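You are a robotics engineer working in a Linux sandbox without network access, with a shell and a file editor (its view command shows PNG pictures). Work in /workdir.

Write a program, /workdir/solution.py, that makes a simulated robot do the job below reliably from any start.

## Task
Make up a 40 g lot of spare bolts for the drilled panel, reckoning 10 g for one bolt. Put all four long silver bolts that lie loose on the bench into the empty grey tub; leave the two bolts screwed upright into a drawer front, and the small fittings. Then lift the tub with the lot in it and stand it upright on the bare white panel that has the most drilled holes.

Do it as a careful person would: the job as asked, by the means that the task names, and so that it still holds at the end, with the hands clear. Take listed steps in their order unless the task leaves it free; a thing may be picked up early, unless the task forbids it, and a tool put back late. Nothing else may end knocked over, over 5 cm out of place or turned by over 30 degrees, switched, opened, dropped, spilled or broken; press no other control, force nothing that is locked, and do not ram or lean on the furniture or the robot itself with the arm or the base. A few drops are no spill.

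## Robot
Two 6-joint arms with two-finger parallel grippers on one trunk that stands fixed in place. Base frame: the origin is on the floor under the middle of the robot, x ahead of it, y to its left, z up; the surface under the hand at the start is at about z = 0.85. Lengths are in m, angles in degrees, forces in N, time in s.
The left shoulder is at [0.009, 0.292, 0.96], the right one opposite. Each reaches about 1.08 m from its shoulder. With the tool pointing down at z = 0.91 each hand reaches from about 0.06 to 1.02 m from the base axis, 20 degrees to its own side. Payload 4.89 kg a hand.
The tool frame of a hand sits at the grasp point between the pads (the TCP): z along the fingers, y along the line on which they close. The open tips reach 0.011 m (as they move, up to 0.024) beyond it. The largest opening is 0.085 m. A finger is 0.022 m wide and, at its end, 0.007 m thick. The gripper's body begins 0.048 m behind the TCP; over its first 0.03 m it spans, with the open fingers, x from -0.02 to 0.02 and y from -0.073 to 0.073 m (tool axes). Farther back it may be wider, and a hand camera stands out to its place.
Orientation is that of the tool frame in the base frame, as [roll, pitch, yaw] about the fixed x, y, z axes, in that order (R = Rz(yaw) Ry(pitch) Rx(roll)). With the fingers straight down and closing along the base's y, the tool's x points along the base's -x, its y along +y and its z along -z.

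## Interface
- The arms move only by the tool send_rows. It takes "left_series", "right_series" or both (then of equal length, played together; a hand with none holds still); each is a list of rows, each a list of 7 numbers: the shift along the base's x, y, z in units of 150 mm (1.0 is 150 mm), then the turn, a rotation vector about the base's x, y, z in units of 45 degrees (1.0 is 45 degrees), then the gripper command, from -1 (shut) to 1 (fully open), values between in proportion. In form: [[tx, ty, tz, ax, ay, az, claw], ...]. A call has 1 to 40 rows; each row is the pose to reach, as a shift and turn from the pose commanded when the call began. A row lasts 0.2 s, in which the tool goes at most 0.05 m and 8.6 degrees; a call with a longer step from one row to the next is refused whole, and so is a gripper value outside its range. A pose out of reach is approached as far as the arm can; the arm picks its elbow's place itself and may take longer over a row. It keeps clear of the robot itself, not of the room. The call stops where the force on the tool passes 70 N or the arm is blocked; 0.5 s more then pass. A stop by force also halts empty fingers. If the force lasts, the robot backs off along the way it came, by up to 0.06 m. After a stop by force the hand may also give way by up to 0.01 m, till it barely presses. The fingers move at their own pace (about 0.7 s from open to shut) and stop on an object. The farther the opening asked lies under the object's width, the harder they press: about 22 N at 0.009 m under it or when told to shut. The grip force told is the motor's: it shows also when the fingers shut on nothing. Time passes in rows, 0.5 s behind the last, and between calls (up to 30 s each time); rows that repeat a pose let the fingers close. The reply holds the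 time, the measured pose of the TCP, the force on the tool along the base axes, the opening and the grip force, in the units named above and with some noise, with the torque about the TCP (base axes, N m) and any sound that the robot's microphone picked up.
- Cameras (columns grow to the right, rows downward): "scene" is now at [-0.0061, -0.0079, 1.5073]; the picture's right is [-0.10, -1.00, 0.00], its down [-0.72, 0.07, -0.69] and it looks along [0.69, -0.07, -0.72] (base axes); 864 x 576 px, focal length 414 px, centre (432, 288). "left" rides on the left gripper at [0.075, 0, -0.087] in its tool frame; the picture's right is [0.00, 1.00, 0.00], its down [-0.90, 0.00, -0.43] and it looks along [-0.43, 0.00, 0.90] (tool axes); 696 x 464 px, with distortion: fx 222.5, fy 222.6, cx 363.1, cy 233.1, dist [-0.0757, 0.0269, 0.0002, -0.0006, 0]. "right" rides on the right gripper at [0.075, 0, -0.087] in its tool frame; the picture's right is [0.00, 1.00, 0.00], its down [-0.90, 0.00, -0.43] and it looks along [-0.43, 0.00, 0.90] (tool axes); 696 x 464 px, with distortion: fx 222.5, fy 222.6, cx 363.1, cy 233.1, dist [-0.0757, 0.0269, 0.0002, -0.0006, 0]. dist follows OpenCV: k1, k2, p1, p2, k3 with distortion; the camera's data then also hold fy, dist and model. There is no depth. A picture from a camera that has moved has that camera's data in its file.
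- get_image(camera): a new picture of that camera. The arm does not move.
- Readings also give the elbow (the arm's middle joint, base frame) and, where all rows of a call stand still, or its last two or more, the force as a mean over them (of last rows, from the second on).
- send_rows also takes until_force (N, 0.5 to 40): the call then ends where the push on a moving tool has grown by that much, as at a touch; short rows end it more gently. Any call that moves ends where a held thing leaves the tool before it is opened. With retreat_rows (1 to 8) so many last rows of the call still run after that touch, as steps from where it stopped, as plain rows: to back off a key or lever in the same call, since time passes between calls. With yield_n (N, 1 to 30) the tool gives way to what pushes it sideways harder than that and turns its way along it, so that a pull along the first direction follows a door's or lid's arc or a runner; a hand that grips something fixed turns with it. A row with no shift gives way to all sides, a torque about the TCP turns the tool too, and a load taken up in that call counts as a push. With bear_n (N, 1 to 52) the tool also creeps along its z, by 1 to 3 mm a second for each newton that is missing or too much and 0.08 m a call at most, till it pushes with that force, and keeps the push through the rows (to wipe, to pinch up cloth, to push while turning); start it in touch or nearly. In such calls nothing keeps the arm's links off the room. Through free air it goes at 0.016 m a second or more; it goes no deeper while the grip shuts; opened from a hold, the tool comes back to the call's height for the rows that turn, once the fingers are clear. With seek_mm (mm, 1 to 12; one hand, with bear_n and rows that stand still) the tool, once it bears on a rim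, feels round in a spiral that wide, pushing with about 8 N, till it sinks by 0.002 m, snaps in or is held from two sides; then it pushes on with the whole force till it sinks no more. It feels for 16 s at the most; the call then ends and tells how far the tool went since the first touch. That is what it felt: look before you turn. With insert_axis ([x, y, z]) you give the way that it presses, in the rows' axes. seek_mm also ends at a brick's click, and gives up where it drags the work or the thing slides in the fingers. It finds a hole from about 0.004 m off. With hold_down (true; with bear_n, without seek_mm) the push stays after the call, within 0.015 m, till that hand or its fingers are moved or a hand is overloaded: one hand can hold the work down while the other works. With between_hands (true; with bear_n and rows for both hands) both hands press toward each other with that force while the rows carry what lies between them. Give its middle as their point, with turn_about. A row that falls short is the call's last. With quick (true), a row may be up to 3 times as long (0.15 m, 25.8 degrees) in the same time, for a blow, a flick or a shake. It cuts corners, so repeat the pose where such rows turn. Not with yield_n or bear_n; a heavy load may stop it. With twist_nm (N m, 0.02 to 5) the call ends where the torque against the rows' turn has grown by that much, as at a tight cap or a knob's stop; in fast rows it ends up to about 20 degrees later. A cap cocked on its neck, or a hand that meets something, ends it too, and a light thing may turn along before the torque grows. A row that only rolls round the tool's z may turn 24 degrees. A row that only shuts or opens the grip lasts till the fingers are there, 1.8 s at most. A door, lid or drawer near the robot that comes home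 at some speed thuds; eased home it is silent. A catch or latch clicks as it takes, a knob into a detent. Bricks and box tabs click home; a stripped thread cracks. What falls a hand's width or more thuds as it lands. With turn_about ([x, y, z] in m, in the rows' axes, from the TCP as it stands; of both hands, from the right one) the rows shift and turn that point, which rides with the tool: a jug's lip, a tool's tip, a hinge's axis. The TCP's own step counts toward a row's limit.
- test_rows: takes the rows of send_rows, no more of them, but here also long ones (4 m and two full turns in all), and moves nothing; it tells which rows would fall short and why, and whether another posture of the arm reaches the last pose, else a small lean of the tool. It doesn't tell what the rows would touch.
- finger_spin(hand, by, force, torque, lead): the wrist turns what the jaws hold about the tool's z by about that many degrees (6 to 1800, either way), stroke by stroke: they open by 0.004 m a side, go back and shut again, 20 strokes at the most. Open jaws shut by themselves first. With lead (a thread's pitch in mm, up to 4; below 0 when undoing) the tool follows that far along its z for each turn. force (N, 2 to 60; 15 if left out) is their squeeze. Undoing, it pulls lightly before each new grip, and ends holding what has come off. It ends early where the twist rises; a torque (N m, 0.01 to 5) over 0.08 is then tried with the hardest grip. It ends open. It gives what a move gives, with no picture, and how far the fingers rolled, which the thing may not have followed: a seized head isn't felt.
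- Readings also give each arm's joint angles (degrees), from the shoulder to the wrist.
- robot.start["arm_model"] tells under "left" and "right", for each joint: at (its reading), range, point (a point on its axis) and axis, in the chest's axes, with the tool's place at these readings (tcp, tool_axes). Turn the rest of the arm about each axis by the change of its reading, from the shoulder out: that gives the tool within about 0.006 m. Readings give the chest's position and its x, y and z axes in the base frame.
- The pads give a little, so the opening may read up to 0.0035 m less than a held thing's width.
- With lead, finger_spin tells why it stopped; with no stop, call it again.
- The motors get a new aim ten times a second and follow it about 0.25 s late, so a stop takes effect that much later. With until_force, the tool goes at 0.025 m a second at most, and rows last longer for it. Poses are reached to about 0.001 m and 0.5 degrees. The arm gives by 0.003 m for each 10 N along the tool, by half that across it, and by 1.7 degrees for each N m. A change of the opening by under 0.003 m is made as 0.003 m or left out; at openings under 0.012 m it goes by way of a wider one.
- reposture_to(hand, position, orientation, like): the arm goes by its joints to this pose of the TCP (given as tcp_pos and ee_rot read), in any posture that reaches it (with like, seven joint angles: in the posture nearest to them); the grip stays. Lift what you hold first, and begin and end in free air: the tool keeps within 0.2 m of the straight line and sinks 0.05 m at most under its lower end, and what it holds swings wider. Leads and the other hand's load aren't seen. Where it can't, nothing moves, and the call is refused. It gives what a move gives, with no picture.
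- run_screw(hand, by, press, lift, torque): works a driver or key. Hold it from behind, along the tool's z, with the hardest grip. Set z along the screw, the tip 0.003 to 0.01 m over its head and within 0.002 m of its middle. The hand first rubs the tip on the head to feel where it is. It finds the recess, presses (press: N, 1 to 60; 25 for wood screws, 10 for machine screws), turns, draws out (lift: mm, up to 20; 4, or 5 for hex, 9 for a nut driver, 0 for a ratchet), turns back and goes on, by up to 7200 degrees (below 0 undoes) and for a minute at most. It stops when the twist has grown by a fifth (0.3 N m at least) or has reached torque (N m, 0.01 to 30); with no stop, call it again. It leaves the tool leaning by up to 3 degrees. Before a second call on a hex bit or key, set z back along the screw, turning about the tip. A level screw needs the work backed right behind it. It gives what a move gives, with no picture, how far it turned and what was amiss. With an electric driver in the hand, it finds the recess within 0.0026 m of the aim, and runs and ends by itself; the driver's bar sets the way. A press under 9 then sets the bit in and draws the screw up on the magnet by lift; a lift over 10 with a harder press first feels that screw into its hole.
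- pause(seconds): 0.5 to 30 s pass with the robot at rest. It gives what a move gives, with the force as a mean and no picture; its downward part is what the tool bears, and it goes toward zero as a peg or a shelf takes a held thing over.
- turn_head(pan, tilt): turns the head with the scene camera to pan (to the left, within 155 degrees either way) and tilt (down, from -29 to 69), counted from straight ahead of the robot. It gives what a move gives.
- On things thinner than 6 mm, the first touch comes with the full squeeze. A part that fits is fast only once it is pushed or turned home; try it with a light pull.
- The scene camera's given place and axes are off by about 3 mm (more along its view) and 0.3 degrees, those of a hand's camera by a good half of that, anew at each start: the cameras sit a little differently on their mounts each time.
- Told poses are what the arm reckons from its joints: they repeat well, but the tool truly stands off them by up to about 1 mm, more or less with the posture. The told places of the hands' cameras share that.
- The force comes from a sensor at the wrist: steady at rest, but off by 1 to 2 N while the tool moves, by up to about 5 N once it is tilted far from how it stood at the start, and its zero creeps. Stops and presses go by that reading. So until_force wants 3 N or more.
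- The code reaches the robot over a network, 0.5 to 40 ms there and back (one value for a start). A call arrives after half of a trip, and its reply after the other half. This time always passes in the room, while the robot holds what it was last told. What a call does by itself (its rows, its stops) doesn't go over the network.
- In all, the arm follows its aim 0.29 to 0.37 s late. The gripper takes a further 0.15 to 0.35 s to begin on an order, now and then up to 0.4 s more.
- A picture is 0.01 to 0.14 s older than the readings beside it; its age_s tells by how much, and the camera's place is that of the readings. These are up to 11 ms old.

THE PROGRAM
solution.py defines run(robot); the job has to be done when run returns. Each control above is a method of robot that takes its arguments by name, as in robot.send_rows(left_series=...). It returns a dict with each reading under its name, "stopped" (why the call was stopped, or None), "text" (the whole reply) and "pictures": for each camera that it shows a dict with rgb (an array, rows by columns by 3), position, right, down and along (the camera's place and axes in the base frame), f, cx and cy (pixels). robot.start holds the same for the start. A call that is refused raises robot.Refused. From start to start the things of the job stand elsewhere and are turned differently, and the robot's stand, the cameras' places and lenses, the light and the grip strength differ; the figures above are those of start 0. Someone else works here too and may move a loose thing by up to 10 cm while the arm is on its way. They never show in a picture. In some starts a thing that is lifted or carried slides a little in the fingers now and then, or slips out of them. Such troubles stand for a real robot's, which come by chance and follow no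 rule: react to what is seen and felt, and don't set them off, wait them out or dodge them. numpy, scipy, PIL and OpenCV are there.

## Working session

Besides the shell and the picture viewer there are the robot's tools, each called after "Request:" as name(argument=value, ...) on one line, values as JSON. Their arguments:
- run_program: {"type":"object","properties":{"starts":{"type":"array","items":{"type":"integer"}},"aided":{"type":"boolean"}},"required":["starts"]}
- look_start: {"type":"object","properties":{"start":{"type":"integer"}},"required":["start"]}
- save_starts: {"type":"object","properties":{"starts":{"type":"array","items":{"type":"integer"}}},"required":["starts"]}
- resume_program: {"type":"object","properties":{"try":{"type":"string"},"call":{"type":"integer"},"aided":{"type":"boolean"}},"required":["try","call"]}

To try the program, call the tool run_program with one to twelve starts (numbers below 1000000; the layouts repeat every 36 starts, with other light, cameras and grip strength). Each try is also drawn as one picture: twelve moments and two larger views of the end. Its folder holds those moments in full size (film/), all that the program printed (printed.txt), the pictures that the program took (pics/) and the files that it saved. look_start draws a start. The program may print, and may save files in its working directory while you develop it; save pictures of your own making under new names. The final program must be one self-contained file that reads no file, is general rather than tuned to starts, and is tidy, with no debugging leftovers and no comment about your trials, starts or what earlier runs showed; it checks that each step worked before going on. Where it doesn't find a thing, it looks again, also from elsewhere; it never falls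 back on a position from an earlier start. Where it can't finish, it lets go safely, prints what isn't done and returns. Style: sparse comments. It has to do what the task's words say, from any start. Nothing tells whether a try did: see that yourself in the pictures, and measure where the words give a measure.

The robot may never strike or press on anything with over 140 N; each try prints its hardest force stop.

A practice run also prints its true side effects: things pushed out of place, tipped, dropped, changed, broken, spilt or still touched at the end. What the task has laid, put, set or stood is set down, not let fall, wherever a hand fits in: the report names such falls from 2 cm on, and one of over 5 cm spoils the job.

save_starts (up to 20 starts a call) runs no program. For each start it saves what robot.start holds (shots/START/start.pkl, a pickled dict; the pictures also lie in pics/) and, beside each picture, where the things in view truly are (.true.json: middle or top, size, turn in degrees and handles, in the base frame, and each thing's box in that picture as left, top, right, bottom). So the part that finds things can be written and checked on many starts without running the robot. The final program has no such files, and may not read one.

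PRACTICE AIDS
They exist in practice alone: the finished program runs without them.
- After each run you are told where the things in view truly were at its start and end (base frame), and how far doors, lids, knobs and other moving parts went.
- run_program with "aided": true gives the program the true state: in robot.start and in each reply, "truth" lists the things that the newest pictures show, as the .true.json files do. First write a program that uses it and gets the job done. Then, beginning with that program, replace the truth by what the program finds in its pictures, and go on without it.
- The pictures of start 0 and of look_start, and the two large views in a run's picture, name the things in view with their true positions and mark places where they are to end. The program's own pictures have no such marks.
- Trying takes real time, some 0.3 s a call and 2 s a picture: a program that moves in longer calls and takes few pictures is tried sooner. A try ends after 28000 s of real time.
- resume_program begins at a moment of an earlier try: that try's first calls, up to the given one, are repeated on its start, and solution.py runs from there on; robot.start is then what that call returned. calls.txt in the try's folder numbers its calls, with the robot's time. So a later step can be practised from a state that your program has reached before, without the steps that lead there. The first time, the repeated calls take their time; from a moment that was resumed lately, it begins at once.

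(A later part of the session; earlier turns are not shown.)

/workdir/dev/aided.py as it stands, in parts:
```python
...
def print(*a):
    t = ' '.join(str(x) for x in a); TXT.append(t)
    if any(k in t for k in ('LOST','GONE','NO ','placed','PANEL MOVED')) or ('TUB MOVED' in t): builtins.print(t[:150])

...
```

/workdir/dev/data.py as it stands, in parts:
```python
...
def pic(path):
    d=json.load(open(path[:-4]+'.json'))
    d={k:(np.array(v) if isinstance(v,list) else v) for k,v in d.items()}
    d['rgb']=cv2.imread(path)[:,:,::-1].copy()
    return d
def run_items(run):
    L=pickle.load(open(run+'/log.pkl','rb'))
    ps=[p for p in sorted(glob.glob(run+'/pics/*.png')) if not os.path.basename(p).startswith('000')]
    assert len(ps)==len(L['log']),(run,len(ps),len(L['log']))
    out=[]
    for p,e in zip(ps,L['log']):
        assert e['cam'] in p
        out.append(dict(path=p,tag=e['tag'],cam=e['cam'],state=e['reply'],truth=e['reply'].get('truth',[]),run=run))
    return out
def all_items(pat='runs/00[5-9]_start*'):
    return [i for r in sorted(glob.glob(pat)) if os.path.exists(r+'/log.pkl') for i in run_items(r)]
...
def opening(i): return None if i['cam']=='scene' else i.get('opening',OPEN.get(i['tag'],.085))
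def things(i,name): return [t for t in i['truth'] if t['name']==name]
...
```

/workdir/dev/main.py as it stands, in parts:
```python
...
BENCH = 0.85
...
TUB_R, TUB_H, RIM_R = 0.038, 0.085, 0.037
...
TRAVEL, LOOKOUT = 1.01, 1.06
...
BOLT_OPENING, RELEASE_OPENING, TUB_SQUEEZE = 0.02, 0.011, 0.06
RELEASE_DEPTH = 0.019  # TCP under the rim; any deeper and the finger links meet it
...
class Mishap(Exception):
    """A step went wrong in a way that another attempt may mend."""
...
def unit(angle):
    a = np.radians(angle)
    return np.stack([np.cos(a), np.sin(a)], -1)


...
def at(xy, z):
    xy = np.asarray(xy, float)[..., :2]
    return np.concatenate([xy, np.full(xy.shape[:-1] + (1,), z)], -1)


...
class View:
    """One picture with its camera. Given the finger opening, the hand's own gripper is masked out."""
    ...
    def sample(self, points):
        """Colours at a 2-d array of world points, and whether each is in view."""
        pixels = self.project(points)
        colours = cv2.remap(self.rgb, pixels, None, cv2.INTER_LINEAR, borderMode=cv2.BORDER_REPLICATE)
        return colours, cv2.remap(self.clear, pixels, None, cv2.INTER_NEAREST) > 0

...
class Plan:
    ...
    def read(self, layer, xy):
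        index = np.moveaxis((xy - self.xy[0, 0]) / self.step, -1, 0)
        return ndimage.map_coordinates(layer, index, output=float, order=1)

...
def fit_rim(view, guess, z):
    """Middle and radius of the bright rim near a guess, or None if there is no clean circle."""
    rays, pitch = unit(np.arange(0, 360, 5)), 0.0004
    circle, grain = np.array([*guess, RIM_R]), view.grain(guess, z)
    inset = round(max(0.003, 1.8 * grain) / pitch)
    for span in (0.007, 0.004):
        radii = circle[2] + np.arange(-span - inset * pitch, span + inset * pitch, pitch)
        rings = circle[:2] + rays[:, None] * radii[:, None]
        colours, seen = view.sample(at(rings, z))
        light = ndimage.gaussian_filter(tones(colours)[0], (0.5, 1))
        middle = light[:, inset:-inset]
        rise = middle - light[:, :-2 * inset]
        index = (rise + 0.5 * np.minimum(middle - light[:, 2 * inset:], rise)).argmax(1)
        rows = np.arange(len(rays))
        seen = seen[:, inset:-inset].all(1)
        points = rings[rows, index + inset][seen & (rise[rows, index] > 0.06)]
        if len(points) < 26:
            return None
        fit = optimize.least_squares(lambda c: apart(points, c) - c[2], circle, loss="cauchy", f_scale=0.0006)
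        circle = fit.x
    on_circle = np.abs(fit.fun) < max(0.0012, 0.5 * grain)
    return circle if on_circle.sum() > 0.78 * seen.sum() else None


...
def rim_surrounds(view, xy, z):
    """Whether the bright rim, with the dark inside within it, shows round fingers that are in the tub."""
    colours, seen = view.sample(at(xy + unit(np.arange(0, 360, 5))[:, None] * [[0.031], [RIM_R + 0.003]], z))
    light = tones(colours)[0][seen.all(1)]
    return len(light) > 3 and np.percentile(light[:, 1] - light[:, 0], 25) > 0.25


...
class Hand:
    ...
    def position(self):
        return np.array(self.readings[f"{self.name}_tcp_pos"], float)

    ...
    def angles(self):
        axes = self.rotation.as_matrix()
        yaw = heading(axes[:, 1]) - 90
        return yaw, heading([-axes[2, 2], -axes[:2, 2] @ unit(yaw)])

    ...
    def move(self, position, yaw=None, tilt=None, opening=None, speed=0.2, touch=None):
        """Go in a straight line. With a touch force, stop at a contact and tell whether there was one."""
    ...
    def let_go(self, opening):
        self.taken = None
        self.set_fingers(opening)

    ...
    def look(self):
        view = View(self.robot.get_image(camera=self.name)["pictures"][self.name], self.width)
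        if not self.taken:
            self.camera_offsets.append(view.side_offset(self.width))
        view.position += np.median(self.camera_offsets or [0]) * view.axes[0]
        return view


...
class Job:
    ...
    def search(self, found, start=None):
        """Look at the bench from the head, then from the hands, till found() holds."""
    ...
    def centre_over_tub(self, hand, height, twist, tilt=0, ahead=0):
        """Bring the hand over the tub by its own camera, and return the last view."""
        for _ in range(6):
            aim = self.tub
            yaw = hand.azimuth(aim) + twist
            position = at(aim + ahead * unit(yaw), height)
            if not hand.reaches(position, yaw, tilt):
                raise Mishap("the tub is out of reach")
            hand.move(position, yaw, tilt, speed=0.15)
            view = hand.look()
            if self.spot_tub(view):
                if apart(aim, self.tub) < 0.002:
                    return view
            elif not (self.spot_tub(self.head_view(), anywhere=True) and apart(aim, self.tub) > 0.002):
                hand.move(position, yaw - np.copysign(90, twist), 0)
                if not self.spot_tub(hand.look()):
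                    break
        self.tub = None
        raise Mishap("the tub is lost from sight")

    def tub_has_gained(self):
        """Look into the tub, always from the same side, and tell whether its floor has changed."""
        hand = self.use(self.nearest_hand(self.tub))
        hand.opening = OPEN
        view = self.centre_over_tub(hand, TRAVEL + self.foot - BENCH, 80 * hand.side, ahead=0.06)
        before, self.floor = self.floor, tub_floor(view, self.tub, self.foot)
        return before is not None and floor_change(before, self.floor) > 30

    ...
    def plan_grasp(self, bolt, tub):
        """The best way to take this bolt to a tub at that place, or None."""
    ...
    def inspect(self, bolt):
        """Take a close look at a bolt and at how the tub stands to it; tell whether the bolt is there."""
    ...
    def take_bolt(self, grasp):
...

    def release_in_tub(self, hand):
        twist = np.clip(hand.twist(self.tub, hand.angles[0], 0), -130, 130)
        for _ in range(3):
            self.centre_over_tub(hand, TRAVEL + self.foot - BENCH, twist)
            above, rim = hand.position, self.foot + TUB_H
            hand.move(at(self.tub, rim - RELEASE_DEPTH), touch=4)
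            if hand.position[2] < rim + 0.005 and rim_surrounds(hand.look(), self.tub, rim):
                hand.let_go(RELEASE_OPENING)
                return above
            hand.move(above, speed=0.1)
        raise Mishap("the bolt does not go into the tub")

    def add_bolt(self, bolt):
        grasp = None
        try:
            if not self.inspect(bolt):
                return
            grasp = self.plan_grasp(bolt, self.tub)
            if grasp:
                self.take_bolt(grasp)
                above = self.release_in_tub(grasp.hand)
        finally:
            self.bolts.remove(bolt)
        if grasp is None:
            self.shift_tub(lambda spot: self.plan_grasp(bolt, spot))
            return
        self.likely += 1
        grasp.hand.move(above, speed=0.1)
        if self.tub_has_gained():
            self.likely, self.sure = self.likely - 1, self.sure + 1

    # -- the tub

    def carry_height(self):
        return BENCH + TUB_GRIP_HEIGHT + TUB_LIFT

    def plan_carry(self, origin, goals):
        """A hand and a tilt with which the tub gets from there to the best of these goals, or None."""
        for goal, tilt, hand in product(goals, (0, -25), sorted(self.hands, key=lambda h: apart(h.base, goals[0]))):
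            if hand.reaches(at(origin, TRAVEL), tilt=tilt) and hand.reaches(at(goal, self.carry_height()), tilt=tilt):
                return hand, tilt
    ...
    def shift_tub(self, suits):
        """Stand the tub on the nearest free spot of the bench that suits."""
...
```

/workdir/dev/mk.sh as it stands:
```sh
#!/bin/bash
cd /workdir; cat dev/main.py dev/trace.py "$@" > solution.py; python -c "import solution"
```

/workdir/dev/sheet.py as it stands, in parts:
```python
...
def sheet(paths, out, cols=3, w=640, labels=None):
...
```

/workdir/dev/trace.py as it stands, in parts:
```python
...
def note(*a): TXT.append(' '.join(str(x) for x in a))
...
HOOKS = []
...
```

View /workdir/dev/s1.png

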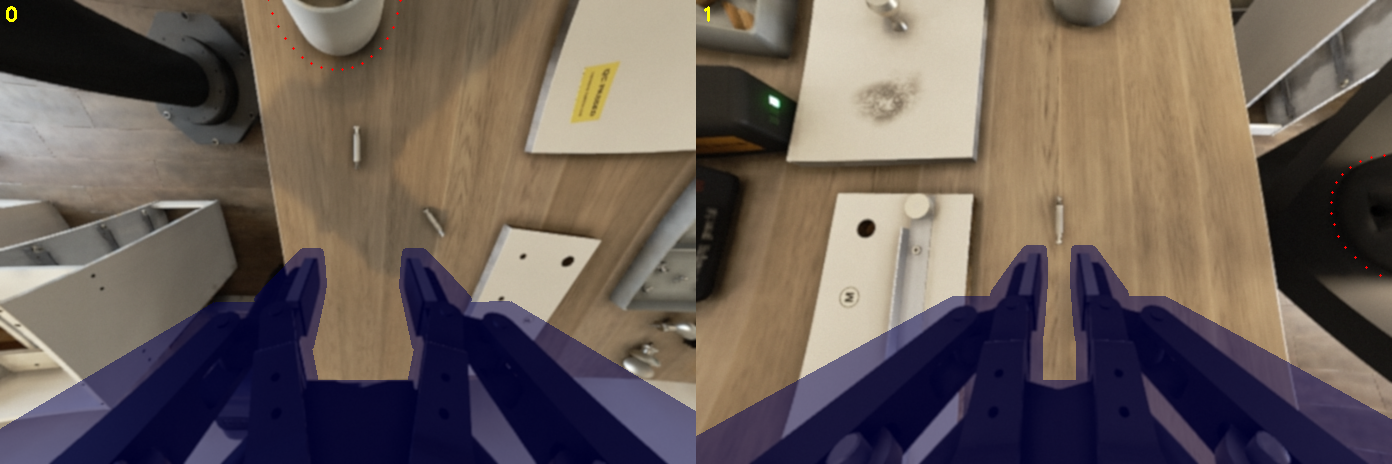

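```bash
cd /workdir && cat > dev/t4.py <<'EOF'
import sys,collections; sys.path.insert(0,'dev')
from data import *; from main import *
d=collections.defaultdict(list)
for i in all_items():
    T=things(i,'glue tub')
    if not T or i['cam']=='scene' or i['tag'] in('tub_in','tub_around','tub_lifted','panel_over','release_in_tub'): continue
    v=View(pic(i['path']),opening(i)); xy=np.array(T[0]['centre'][:2]); z=T[0]['foot_top_z'][1]
    rings=xy+unit(np.arange(0,360,5))[:,None]*np.arange(0.033,0.0411,0.001)[:,None]
    d[i['tag'],round(opening(i),2)].append(int(v.sample(at(rings,z))[1].all(1).sum()))
for k,v in d.items(): print(k,sorted(v)[:14],len(v))
EOF
sed -i "s/out.append(dict(path=p,tag=e\['tag'\],cam=e\['cam'\],state=e\['reply'\],truth=e\['reply'\].get('truth',\[\]),run=run))/out.append(dict(path=p,tag=e['tag'],cam=e['cam'],state=e['reply'],truth=e['reply'].get('truth',[]),run=run,**({'opening':e['opening']} if e.get('opening') is not None else {})))/" dev/data.py; python dev/t4.py
```

```text
('survey', 0.09) [36, 46, 53, 60, 69, 72, 72, 72, 72, 72, 72, 72, 72, 72] 30
('bolt_look', 0.05) [0, 0, 0, 0, 0, 0, 0, 0, 0, 0, 0, 0, 0, 0] 38
('bolt_hover', 0.02) [0, 0, 0, 0, 0, 0, 0, 0, 0, 0, 0, 0, 0, 0] 38
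('tub_above', 0.01) [51, 51, 52, 52, 52, 52, 52, 52, 52, 52, 52, 53, 53, 53] 38
('tub_count', 0.09) [72, 72, 72, 72, 72, 72, 72, 72, 72, 72, 72, 72, 72, 72] 38
('panel_look', 0.09) [0, 0, 0, 0, 0, 0, 0, 0, 18, 25] 10
('tub_open', 0.09) [72, 72, 72, 72, 72, 72, 72, 72, 72, 72] 10
('done', 0.09) [72, 72, 72, 72, 72, 72, 72, 72, 72, 72] 10
('centre_over_tub', 0.09) [55, 69, 72, 72, 72, 72, 72, 72, 72, 72, 72, 72, 72, 72] 14
('inspect', 0.05) [0, 0, 0, 0, 36, 39, 72, 72] 8
('take_bolt', 0.02) [0, 0, 0, 0, 43, 63, 63, 72] 8
('centre_over_tub', 0.01) [51, 52, 52, 52, 52, 52, 53, 53] 8
('centre_over_tub', 0.08) [72, 72, 72, 72] 4
('look_over', 0.09) [0, 26, 56] 3
('place_tub', 0.07) [33] 1
('place_tub', 0.09) [72, 72] 2
('place_tub', 0.08) [40] 1
```

```bash
cd /workdir && python - <<'EOF'
s=open('dev/main.py').read()
s=s.replace("    return circle if on_circle.sum() > 0.78 * seen.sum() else None","    return circle if seen.mean() > 0.58 and on_circle.sum() > 0.78 * seen.sum() else None")
open('dev/main.py','w').write(s)
EOF
dev/mk.sh; cat > dev/digest.py <<'EOF'
import sys,glob,re,numpy as np
for d in sorted(glob.glob(sys.argv[1]),key=lambda s:int(s.split('start')[1])):
    L=open(d+'/log.txt').read().split('\n'); print('==',d)
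    E={'tub':[],'panel':[]}
    for k,l in enumerate(L):
        if '!!' in l or 'recover' in l or 'shift_tub' in l or 'Error' in l or 'inspect: False' in l or 'place_tub: False' in l or 'search: False' in l or 'turn_head' in l or 'bottom False' in l or 'INJECT' in l: print('  ',k,l[:170])
        elif l.startswith('#') and ('stopped' in l or "['" in l) and 'as was asked' not in l: print('  ',k,l[:60],l[l.rfind('] ',0,l.find('J[')+60):][:200])
        m=re.search(r'spot_(tub|panel): True .*err\[(.*?)\]',l)
        if m: E[m[1]].append(round(float(np.hypot(*eval(m[2])))))
    g=[re.search(r'(\w)\w+ turn(\S+) tilt(\d+) gap(\S+) w(\S+)',l) for l in L if 'take_bolt:' in l and '!!' not in l]
    print('   grasps',[f'{m[1]}{m[2]}/{m[3]} g{m[4]} w{m[5]}' for m in g],'floor',[l.split()[-1] for l in L if 'floor change' in l],'tub err>5',[e for e in E['tub'] if e>5],'panel',E['panel'])
EOF
```

```text
(no output)
```

Request:
run_program(starts=[1,2,3,4,5,6,7,8,9,10], aided=true)

```text
start 1: the program ran to its end; ended at 183 s after 106 calls; force stops 0; side effects: none; picture: runs/008_start1/film.png
truly, at the start (base frame, m): spare cam bolt middle [0.557, 0.362, 0.853], turned -135.0 degrees; glue tub middle [0.631, 0.446, 0.893], turned 30.0 degrees; spare cam bolt middle [0.347, 0.556, 0.853], turned -35.0 degrees; spare cam bolt middle [0.373, 0.687, 0.853], turned -135.0 degrees; drilled panel middle [0.85, 0.249, 0.857], turned -104.0 degrees; drawer knob middle [0.638, 0.659, 0.871], turned -44.0 degrees; side panel runner roller middle [0.462, 0.765, 0.868], turned to 0.0 degrees (shut 0.0, open 360.0); inspection sticker middle [0.678, 0.557, 0.862], turned -38.0 degrees; plain drawer front middle [0.638, 0.659, 0.856], turned -44.0 degrees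; right bench drawer middle [0.485, 0.584, 0.729], slid to 0.0 (shut 0.0, open 0.38)
truly, at the end (base frame, m): spare cam bolt middle [0.857, 0.24, 0.876], turned -175.0 degrees; glue tub middle [0.85, 0.25, 0.908], turned 12.0 degrees; spare cam bolt middle [0.861, 0.249, 0.872], turned -116.0 degrees; spare cam bolt middle [0.842, 0.239, 0.878], turned -23.0 degrees; spare cam bolt middle [0.843, 0.26, 0.879], turned -109.0 degrees; drilled panel middle [0.85, 0.249, 0.857], turned -104.0 degrees
truly, parts that move: side panel runner roller turns from 0 (shut) to 360 (open) degrees: 0 at the start, 0 to 0 on the way, 0 at the end; right bench drawer slides from 0 (shut) to 380 (open) mm: 0 at the start, 0 to 0 on the way, 0 at the end; screwdriver bit turns from 0 (shut) to 360 (open) degrees: 0 at the start, 0 to 0 on the way, 0 at the end; clutch collar turns from 0 (shut) to 315 (open) degrees: 315 at the start, 315 to 315 on the way, 315 at the end
Done: the tub with the four bolts stands on the drilled panel.

start 2: the program ran to its end; ended at 210 s after 117 calls; force stops 0; side effects: none; picture: runs/008_start2/film.png
truly, at the start (base frame, m): spare cam bolt middle [0.6, -0.188, 0.853], turned 180.0 degrees; glue tub middle [0.554, 0.175, 0.893], turned -104.0 degrees; spare cam bolt middle [0.692, -0.271, 0.853], turned -140.0 degrees; spare cam bolt middle [0.588, 0.098, 0.853], turned -80.0 degrees; spare cam bolt middle [0.7, 0.172, 0.853], turned 180.0 degrees; drilled panel middle [0.695, -0.397, 0.857], turned -168.0 degrees
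truly, at the end (base frame, m): spare cam bolt middle [0.685, -0.382, 0.872], turned -77.0 degrees; glue tub middle [0.695, -0.399, 0.908], turned -154.0 degrees; spare cam bolt middle [0.681, -0.406, 0.876], turned -15.0 degrees; spare cam bolt middle [0.703, -0.407, 0.872], turned -133.0 degrees; spare cam bolt middle [0.692, -0.415, 0.875], turned 95.0 degrees; drilled panel middle [0.695, -0.397, 0.857], turned -168.0 degrees
truly, parts that move: side panel runner roller turns from 0 (shut) to 360 (open) degrees: 0 at the start, 0 to 0 on the way, 0 at the end; right bench drawer slides from 0 (shut) to 380 (open) mm: 0 at the start, 0 to 0 on the way, 0 at the end; screwdriver bit turns from 0 (shut) to 360 (open) degrees: 0 at the start, 0 to 0 on the way, 0 at the end; clutch collar turns from 0 (shut) to 315 (open) degrees: 315 at the start, 315 to 315 on the way, 315 at the end
Done: the tub with the four bolts stands on the drilled panel.

start 3: the program ran to its end; ended at 203 s after 117 calls; force stops 0; side effects: none; picture: runs/008_start3/film.png
truly, at the start (base frame, m): spare cam bolt middle [0.6, -0.138, 0.853], turned 180.0 degrees; glue tub middle [0.707, 0.113, 0.893], turned -134.0 degrees; spare cam bolt middle [0.692, -0.221, 0.853], turned -140.0 degrees; spare cam bolt middle [0.588, 0.148, 0.853], turned -80.0 degrees; spare cam bolt middle [0.7, 0.222, 0.853], turned 180.0 degrees; drilled panel middle [0.739, -0.424, 0.857], turned -90.0 degrees
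truly, at the end (base frame, m): spare cam bolt middle [0.741, -0.422, 0.872], turned 127.0 degrees; glue tub middle [0.739, -0.425, 0.908], turned -171.0 degrees; spare cam bolt middle [0.731, -0.439, 0.876], turned 35.0 degrees; spare cam bolt middle [0.742, -0.407, 0.872], turned -83.0 degrees; spare cam bolt middle [0.754, -0.427, 0.872], turned 142.0 degrees; drilled panel middle [0.739, -0.424, 0.857], turned -90.0 degrees
truly, parts that move: side panel runner roller turns from 0 (shut) to 360 (open) degrees: 0 at the start, 0 to 0 on the way, 0 at the end; right bench drawer slides from 0 (shut) to 380 (open) mm: 0 at the start, 0 to 0 on the way, 0 at the end; screwdriver bit turns from 0 (shut) to 360 (open) degrees: 0 at the start, 0 to 0 on the way, 0 at the end; clutch collar turns from 0 (shut) to 315 (open) degrees: 315 at the start, 315 to 315 on the way, 315 at the end
Done: the tub with the four bolts stands on the drilled panel.

start 4: the program ran to its end; ended at 193 s after 111 calls; force stops 0; side effects: none; picture: runs/008_start4/film.png
truly, at the start (base frame, m): spare cam bolt middle [0.593, 0.327, 0.853], turned -135.0 degrees; glue tub middle [0.427, 0.436, 0.893], turned -170.0 degrees; spare cam bolt middle [0.382, 0.52, 0.853], turned -35.0 degrees; spare cam bolt middle [0.409, 0.652, 0.853], turned -135.0 degrees; drilled panel middle [0.82, 0.199, 0.857], turned -100.0 degrees; side panel runner roller middle [0.497, 0.73, 0.868], turned to 0.0 degrees (shut 0.0, open 360.0); drawer knob middle [0.673, 0.624, 0.871], turned -44.0 degrees; plain drawer front middle [0.673, 0.624, 0.856], turned -44.0 degrees
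truly, at the end (base frame, m): glue tub middle [0.817, 0.196, 0.908], turned 161.0 degrees; spare cam bolt middle [0.807, 0.193, 0.877], turned -110.0 degrees; spare cam bolt middle [0.824, 0.205, 0.872], turned -39.0 degrees; spare cam bolt middle [0.817, 0.209, 0.876], turned -137.0 degrees; drilled panel middle [0.82, 0.199, 0.857], turned -100.0 degrees
truly, parts that move: side panel runner roller turns from 0 (shut) to 360 (open) degrees: 0 at the start, 0 to 0 on the way, 0 at the end; right bench drawer slides from 0 (shut) to 380 (open) mm: 0 at the start, 0 to 0 on the way, 0 at the end; screwdriver bit turns from 0 (shut) to 360 (open) degrees: 0 at the start, 0 to 0 on the way, 0 at the end; clutch collar turns from 0 (shut) to 315 (open) degrees: 315 at the start, 315 to 315 on the way, 315 at the end
Done: the tub with the four bolts stands on the drilled panel.

start 5: the program ran to its end; ended at 207 s after 123 calls; force stops 0; side effects: none; picture: runs/008_start5/film.png
truly, at the start (base frame, m): spare cam bolt middle [0.6, -0.138, 0.853], turned -180.0 degrees; glue tub middle [0.714, -0.09, 0.893], turned 12.0 degrees; spare cam bolt middle [0.692, -0.221, 0.853], turned -140.0 degrees; spare cam bolt middle [0.588, 0.148, 0.853], turned -80.0 degrees; spare cam bolt middle [0.7, 0.222, 0.853], turned -180.0 degrees; drilled panel middle [0.823, -0.365, 0.857], turned 172.0 degrees
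truly, at the end (base frame, m): glue tub middle [0.823, -0.365, 0.908], turned -10.0 degrees; spare cam bolt middle [0.824, -0.374, 0.882], turned 139.0 degrees; drilled panel middle [0.823, -0.365, 0.857], turned 172.0 degrees
truly, parts that move: right bench drawer slides from 0 (shut) to 380 (open) mm: 0 at the start, 0 to 0 on the way, 0 at the end; side panel runner roller turns from 0 (shut) to 360 (open) degrees: 0 at the start, 0 to 0 on the way, 0 at the end
Done: the tub with the four bolts stands on the drilled panel.

start 6: the program ran to its end; ended at 217 s after 123 calls; force stops 0; side effects: none; picture: runs/008_start6/film.png
truly, at the start (base frame, m): spare cam bolt middle [0.6, -0.138, 0.853], turned 180.0 degrees; glue tub middle [0.542, 0.029, 0.893], turned -89.0 degrees; spare cam bolt middle [0.692, -0.221, 0.853], turned -140.0 degrees; spare cam bolt middle [0.588, 0.148, 0.853], turned -80.0 degrees; spare cam bolt middle [0.7, 0.222, 0.853], turned 180.0 degrees; drilled panel middle [0.73, -0.428, 0.857], turned 61.0 degrees
truly, at the end (base frame, m): spare cam bolt middle [0.709, -0.434, 0.872], turned -177.0 degrees; glue tub middle [0.728, -0.429, 0.908], turned -133.0 degrees; spare cam bolt middle [0.716, -0.428, 0.872], turned -175.0 degrees; spare cam bolt middle [0.738, -0.434, 0.872], turned -124.0 degrees; spare cam bolt middle [0.728, -0.441, 0.876], turned 152.0 degrees; drilled panel middle [0.73, -0.428, 0.857], turned 61.0 degrees
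truly, parts that move: side panel runner roller turns from 0 (shut) to 360 (open) degrees: 0 at the start, 0 to 0 on the way, 0 at the end; right bench drawer slides from 0 (shut) to 380 (open) mm: 0 at the start, 0 to 0 on the way, 0 at the end; screwdriver bit turns from 0 (shut) to 360 (open) degrees: 0 at the start, 0 to 0 on the way, 0 at the end; clutch collar turns from 0 (shut) to 315 (open) degrees: 315 at the start, 315 to 315 on the way, 315 at the end
Done: the tub with the four bolts stands on the drilled panel.

start 7: the program ran to its end; ended at 213 s after 119 calls; force stops 0; side effects: none; picture: runs/008_start7/film.png
truly, at the start (base frame, m): spare cam bolt middle [0.6, -0.138, 0.853], turned 180.0 degrees; glue tub middle [0.709, 0.124, 0.893], turned -74.0 degrees; spare cam bolt middle [0.692, -0.221, 0.853], turned -140.0 degrees; spare cam bolt middle [0.588, 0.148, 0.853], turned -80.0 degrees; spare cam bolt middle [0.7, 0.222, 0.853], turned 180.0 degrees; drilled panel middle [0.639, -0.438, 0.857], turned 107.0 degrees; side panel runner roller middle [0.818, 0.214, 0.868], turned to 0.0 degrees (shut 0.0, open 360.0); drawer runner middle [0.821, 0.35, 0.867], turned -91.0 degrees
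truly, at the end (base frame, m): spare cam bolt middle [0.661, -0.438, 0.872], turned -4.0 degrees; glue tub middle [0.638, -0.436, 0.908], turned -117.0 degrees; spare cam bolt middle [0.641, -0.443, 0.878], turned -165.0 degrees; spare cam bolt middle [0.635, -0.454, 0.872], turned -120.0 degrees; spare cam bolt middle [0.645, -0.428, 0.872], turned 144.0 degrees; drilled panel middle [0.639, -0.438, 0.857], turned 107.0 degrees
truly, parts that move: side panel runner roller turns from 0 (shut) to 360 (open) degrees: 0 at the start, 0 to 0 on the way, 0 at the end; right bench drawer slides from 0 (shut) to 380 (open) mm: 0 at the start, 0 to 0 on the way, 0 at the end; screwdriver bit turns from 0 (shut) to 360 (open) degrees: 0 at the start, 0 to 0 on the way, 0 at the end; clutch collar turns from 0 (shut) to 315 (open) degrees: 315 at the start, 315 to 315 on the way, 315 at the end; screwdriver trigger slides from 0 (shut) to 7 (open) mm: -0 at the start, -0 to -0 on the way, -0 at the end
Done: the tub with the four bolts stands on the drilled panel.

start 8: the program ran to its end; ended at 188 s after 109 calls; force stops 0; side effects: none; picture: runs/008_start8/film.png
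truly, at the start (base frame, m): spare cam bolt middle [0.522, 0.397, 0.853], turned -135.0 degrees; glue tub middle [0.498, 0.519, 0.893], turned 47.0 degrees; spare cam bolt middle [0.646, 0.404, 0.853], turned -95.0 degrees; spare cam bolt middle [0.311, 0.591, 0.853], turned -35.0 degrees; spare cam bolt middle [0.338, 0.723, 0.853], turned -135.0 degrees; drilled panel middle [0.82, 0.291, 0.857], turned -99.0 degrees
truly, at the end (base frame, m): spare cam bolt middle [0.827, 0.283, 0.872], turned -165.0 degrees; glue tub middle [0.817, 0.29, 0.908], turned 22.0 degrees; spare cam bolt middle [0.812, 0.288, 0.878], turned -58.0 degrees; spare cam bolt middle [0.811, 0.301, 0.88], turned -114.0 degrees; drilled panel middle [0.82, 0.291, 0.857], turned -99.0 degrees; inspection sticker middle [0.642, 0.592, 0.862], turned -38.0 degrees
truly, parts that move: side panel runner roller turns from 0 (shut) to 360 (open) degrees: 0 at the start, 0 to 0 on the way, 0 at the end; right bench drawer slides from 0 (shut) to 380 (open) mm: 0 at the start, 0 to 0 on the way, 0 at the end; screwdriver bit turns from 0 (shut) to 360 (open) degrees: 0 at the start, 0 to 0 on the way, 0 at the end; clutch collar turns from 0 (shut) to 315 (open) degrees: 315 at the start, 315 to 315 on the way, 315 at the end
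Done: the tub with the four bolts stands on the drilled panel.

start 9: the program ran to its end; ended at 218 s after 119 calls; force stops 0; side effects: none; picture: runs/008_start9/film.png
truly, at the start (base frame, m): spare cam bolt middle [0.6, -0.138, 0.853], turned -180.0 degrees; glue tub middle [0.707, 0.03, 0.893], turned -48.0 degrees; spare cam bolt middle [0.692, -0.221, 0.853], turned -140.0 degrees; spare cam bolt middle [0.588, 0.148, 0.853], turned -80.0 degrees; spare cam bolt middle [0.7, 0.222, 0.853], turned -180.0 degrees; drilled panel middle [0.708, -0.412, 0.857], turned -156.0 degrees
truly, at the end (base frame, m): spare cam bolt middle [0.707, -0.402, 0.872], turned 132.0 degrees; glue tub middle [0.706, -0.411, 0.908], turned -84.0 degrees; spare cam bolt middle [0.7, -0.413, 0.878], turned 27.0 degrees; spare cam bolt middle [0.712, -0.429, 0.872], turned 117.0 degrees; spare cam bolt middle [0.701, -0.421, 0.872], turned -58.0 degrees; drilled panel middle [0.708, -0.412, 0.857], turned -156.0 degrees
truly, parts that move: side panel runner roller turns from 0 (shut) to 360 (open) degrees: 0 at the start, 0 to 0 on the way, 0 at the end; right bench drawer slides from 0 (shut) to 380 (open) mm: 0 at the start, 0 to 0 on the way, 0 at the end; screwdriver bit turns from 0 (shut) to 360 (open) degrees: 0 at the start, 0 to 0 on the way, 0 at the end
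Done: the tub with the four bolts stands on the drilled panel.

start 10: the program ran to its end; ended at 220 s after 120 calls; force stops 0; side effects: none; picture: runs/008_start10/film.png
truly, at the start (base frame, m): spare cam bolt middle [0.6, -0.138, 0.853], turned 180.0 degrees; glue tub middle [0.624, -0.001, 0.893], turned 74.0 degrees; spare cam bolt middle [0.692, -0.221, 0.853], turned -140.0 degrees; spare cam bolt middle [0.588, 0.148, 0.853], turned -80.0 degrees; spare cam bolt middle [0.7, 0.222, 0.853], turned 180.0 degrees; drilled panel middle [0.697, -0.44, 0.857], turned 126.0 degrees; side panel runner roller middle [0.818, 0.214, 0.868], turned to 0.0 degrees (shut 0.0, open 360.0); drawer knob middle [0.867, 0.015, 0.871], turned -89.0 degrees
truly, at the end (base frame, m): glue tub middle [0.698, -0.444, 0.908], turned 35.0 degrees; spare cam bolt middle [0.692, -0.425, 0.872], turned -81.0 degrees; drilled panel middle [0.697, -0.44, 0.857], turned 126.0 degrees
truly, parts that move: side panel runner roller turns from 0 (shut) to 360 (open) degrees: 0 at the start, 0 to 0 on the way, 0 at the end; right bench drawer slides from 0 (shut) to 380 (open) mm: 0 at the start, 0 to 0 on the way, 0 at the end; screwdriver bit turns from 0 (shut) to 360 (open) degrees: 0 at the start, 0 to 0 on the way, 0 at the end; clutch collar turns from 0 (shut) to 315 (open) degrees: 315 at the start, 315 to 315 on the way, 315 at the end
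Done: the tub with the four bolts stands on the drilled panel.
```

```bash
cd /workdir && python dev/digest.py 'runs/008_start*'; cat > dev/endsheet.py <<'EOF'
import sys,glob; sys.path.insert(0,'dev')
from data import *; from sheet import *
ims=[];lab=[]
for d in sorted(glob.glob(sys.argv[1]),key=lambda s:int(s.split('start')[1])):
    ps=[p for p in sorted(glob.glob(d+'/pics/*.png')) if 'scene' not in p]
    # last peek into the tub (camera nearest above the tub with open fingers) and last picture
    L=pickle.load(open(d+'/log.pkl','rb'))['log'] if os.path.exists(d+'/log.pkl') else None
    ps=[p for p in ps if not os.path.basename(p).startswith('000')]
    ims.append(cv2.imread(ps[-5])[20:240,250:470]); ims.append(cv2.imread(ps[-1])[0:330,150:560]); lab+=[d.split('_')[1],'']
sheet(ims,'dev/s1.png',cols=6,w=300,labels=lab)
EOF
python dev/endsheet.py 'runs/008_start*'
```

```text
== runs/008_start1
   grasps ['l0/35 g0.033 w0.006', 'l180/35 g0.017 w0.006', 'l0/35 g0.189 w0.006', 'l0/35 g0.308 w0.006'] floor ['144', '204', '322', '347'] tub err>5 [8] panel [13, 13, 2, 2, 2]
== runs/008_start2
   grasps ['l0/35 g0.010 w0.0059', 'l0/35 g0.038 w0.0059', 'l0/35 g0.183 w0.0059', 'r180/35 g0.418 w0.0059'] floor ['181', '343', '407', '571'] tub err>5 [] panel [6, 5, 3, 4, 1]
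== runs/008_start3
   grasps ['l180/35 g0.075 w0.0059', 'l0/35 g0.066 w0.0059', 'l0/35 g0.096 w0.0059', 'r180/35 g0.271 w0.0059'] floor ['226', '77', '274', '153'] tub err>5 [] panel [4, 4, 3, 3, 3]
== runs/008_start4
   grasps ['l0/35 g0.040 w0.0059', 'l180/35 g0.147 w0.0059', 'l0/35 g0.160 w0.0059', 'l0/25 g0.254 w0.0059'] floor ['383', '383', '972', '733'] tub err>5 [7] panel [15, 15, 4, 4, 4]
== runs/008_start5
   grasps ['r180/35 g0.051 w0.006', 'r180/35 g0.076 w0.006', 'l0/35 g0.145 w0.006', 'l180/35 g0.139 w0.006'] floor ['155', '123', '334', '351'] tub err>5 [8] panel [7, 7, 2, 2, 2]
== runs/008_start6
   grasps ['l0/35 g0.059 w0.006', 'r180/35 g0.128 w0.006', 'l0/35 g0.193 w0.006', 'r180/35 g0.244 w0.006'] floor ['491', '709', '614', '963'] tub err>5 [] panel [11, 11, 2, 2, 2]
== runs/008_start7
   grasps ['l0/35 g0.051 w0.0061', 'l180/35 g0.069 w0.0061', 'l0/35 g0.105 w0.0061', 'r180/35 g0.285 w0.0061'] floor ['312', '390', '489', '722'] tub err>5 [] panel [4, 3, 2, 2, 3]
== runs/008_start8
   grasps ['l180/35 g0.074 w0.006', 'l0/35 g0.131 w0.006', 'l0/35 g0.090 w0.006', 'l0/35 g0.215 w0.006'] floor ['131', '340', '633', '152'] tub err>5 [6] panel [1, 5, 3, 3, 3]
== runs/008_start9
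   grasps ['l0/35 g0.030 w0.006', 'l180/35 g0.040 w0.006', 'r0/35 g0.032 w0.006', 'r180/35 g0.190 w0.006'] floor ['232', '109', '82', '230'] tub err>5 [] panel [2, 2, 2, 2, 2]
== runs/008_start10
   grasps ['r180/35 g0.091 w0.006', 'l0/35 g0.054 w0.006', 'r180/35 g0.178 w0.006', 'l0/35 g0.185 w0.006'] floor ['554', '152', '182', '441'] tub err>5 [] panel [6, 6, 3, 3, 3]
```

View /workdir/dev/s1.png

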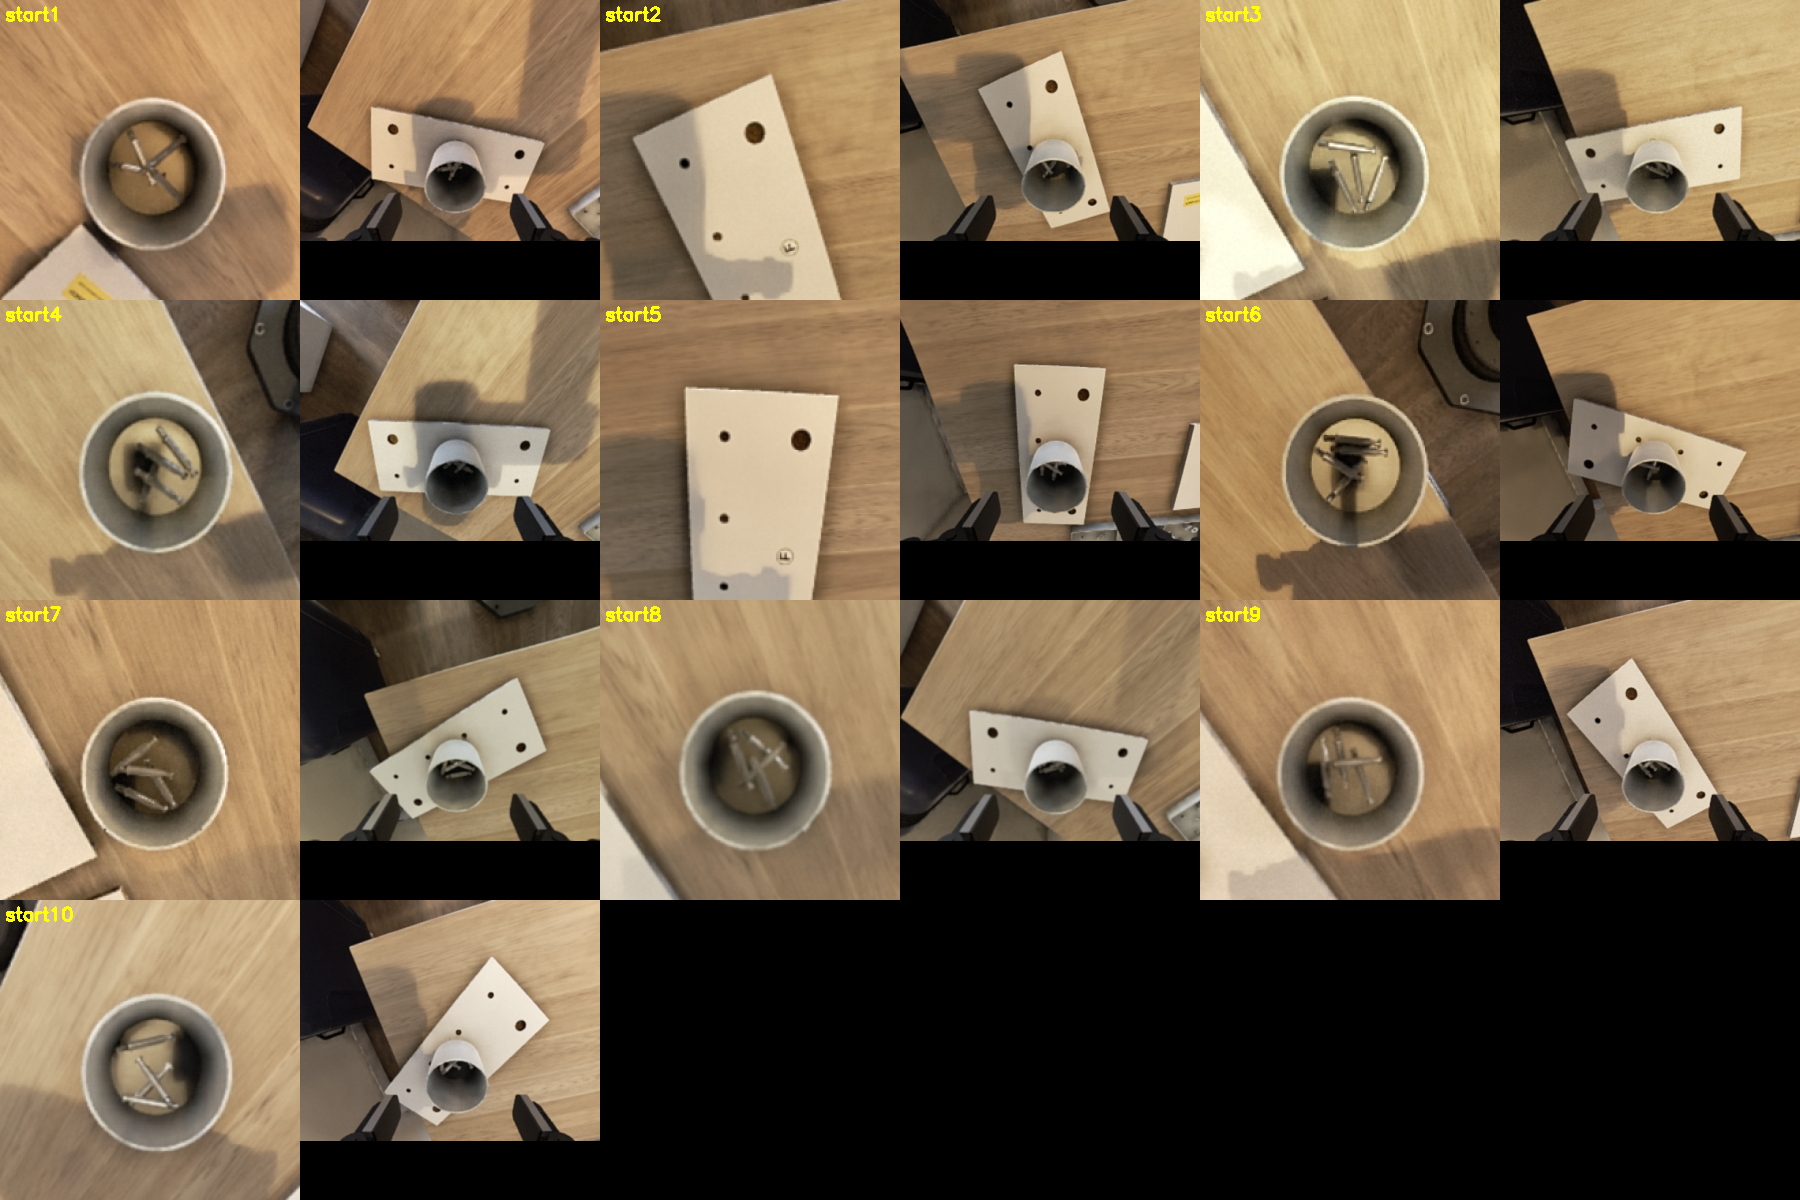

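```bash
cd /workdir && python - <<'EOF'
s=open('dev/main.py').read()
a=s.index("    def release_in_tub(self, hand):"); b=s.index("    # -- the tub\n")
s=s[:a]+'''    def release_in_tub(self, hand):
        twist = np.clip(hand.twist(self.tub, hand.angles[0], 0), -130, 130)
        for _ in range(3):
            self.centre_over_tub(hand, TRAVEL + self.foot - BENCH, twist)
            above, rim = hand.position, self.foot + TUB_H
            hand.move(at(self.tub, rim - RELEASE_DEPTH), touch=4)
            if hand.position[2] < rim + 0.005 and rim_surrounds(hand.look(), self.tub, rim):
                hand.let_go(RELEASE_OPENING)
                self.likely += 1
            hand.move(above, speed=0.1)
            if not hand.taken:
                return
        raise Mishap("the bolt does not go into the tub")

    def add_bolt(self, bolt):
        there = self.inspect(bolt)
        grasp = there and self.plan_grasp(bolt, self.tub)
        if grasp:
            self.take_bolt(grasp)
            self.bolts.remove(bolt)
            self.release_in_tub(grasp.hand)
            if self.tub_has_gained():
                self.likely, self.sure = self.likely - 1, self.sure + 1
        elif there:
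            self.shift_tub(lambda spot: self.plan_grasp(bolt, spot))
        else:
            self.bolts.remove(bolt)

'''+s[b:]
s=s.replace('''        self.tub = None
        if self.search(lambda: self.tub is not None) and bolt_slipped:''','''        self.tub, self.bolts = None, []
        if self.search(lambda: self.tub is not None) and bolt_slipped:''')
open('dev/main.py','w').write(s)
EOF
cat > dev/inject.py <<'EOF'


# ======== dev fault injection
PLAN = {-5.6: ['bolt_mid:2', 'tub_mid:1'], 24.8: ['bolt_over:1', 'bolt_lift:3'], -3.4: ['bolt_rim:2', 'tub_over:1'], -11.7: ['bolt_over:4', 'tub_lift:1'], 34.3: ['bolt_mid:1', 'bolt_mid:3', 'tub_edge:1']}
SEEN = {}
def stack():
    f, out = sys._getframe(2), []
    while f: out.append(f.f_code.co_name); f = f.f_back
    return out
def inject(spy, name, kw):
    if name != 'send_rows': return
    key = 'left_series' if 'left_series' in kw else 'right_series'
    rows, st = [list(r) for r in kw[key]], stack()
    claw = rows[0][6]
    kinds = []
    far = np.linalg.norm(rows[-1][:2]) * 0.15 > 0.06
    if claw == -1 and 'release_in_tub' in st and 'centre_over_tub' in st and far: kinds = [('bolt_mid', 0.35), ('bolt_rim', 0.72)]
    elif claw == -1 and 'release_in_tub' in st and kw.get('until_force'): kinds = [('bolt_over', 0)]
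    elif claw == -1 and 'take' in st and 'move' in st: kinds = [('bolt_lift', 0.4)]
    elif 0.3 < claw < 0.5 and 'carry_tub' in st and far: kinds = [('tub_mid', 0.3), ('tub_edge', 0.7)]
    elif 0.3 < claw < 0.5 and 'set_tub_down' in st: kinds = [('tub_over', 0)]
    elif 0.3 < claw < 0.5 and 'take' in st and 'move' in st: kinds = [('tub_lift', 0.6)]
    for kind, f in kinds:
        SEEN[kind] = SEEN.get(kind, 0) + 1
        if f'{kind}:{SEEN[kind]}' in PLAN.get(spy.start['head pan, tilt'][0], []):
            k = int(f * len(rows)); note('INJECT', kind, k, len(rows))
            here = rows[k - 1][:6] if k else [0] * 6
            wide = -0.6 if claw == -1 else 1
            return {key: rows[:k] + [here + [wide]] * 4 + [here + [claw]] * 3}
HOOKS.append(inject)
EOF
dev/mk.sh dev/inject.py
```

```text
(no output)
```

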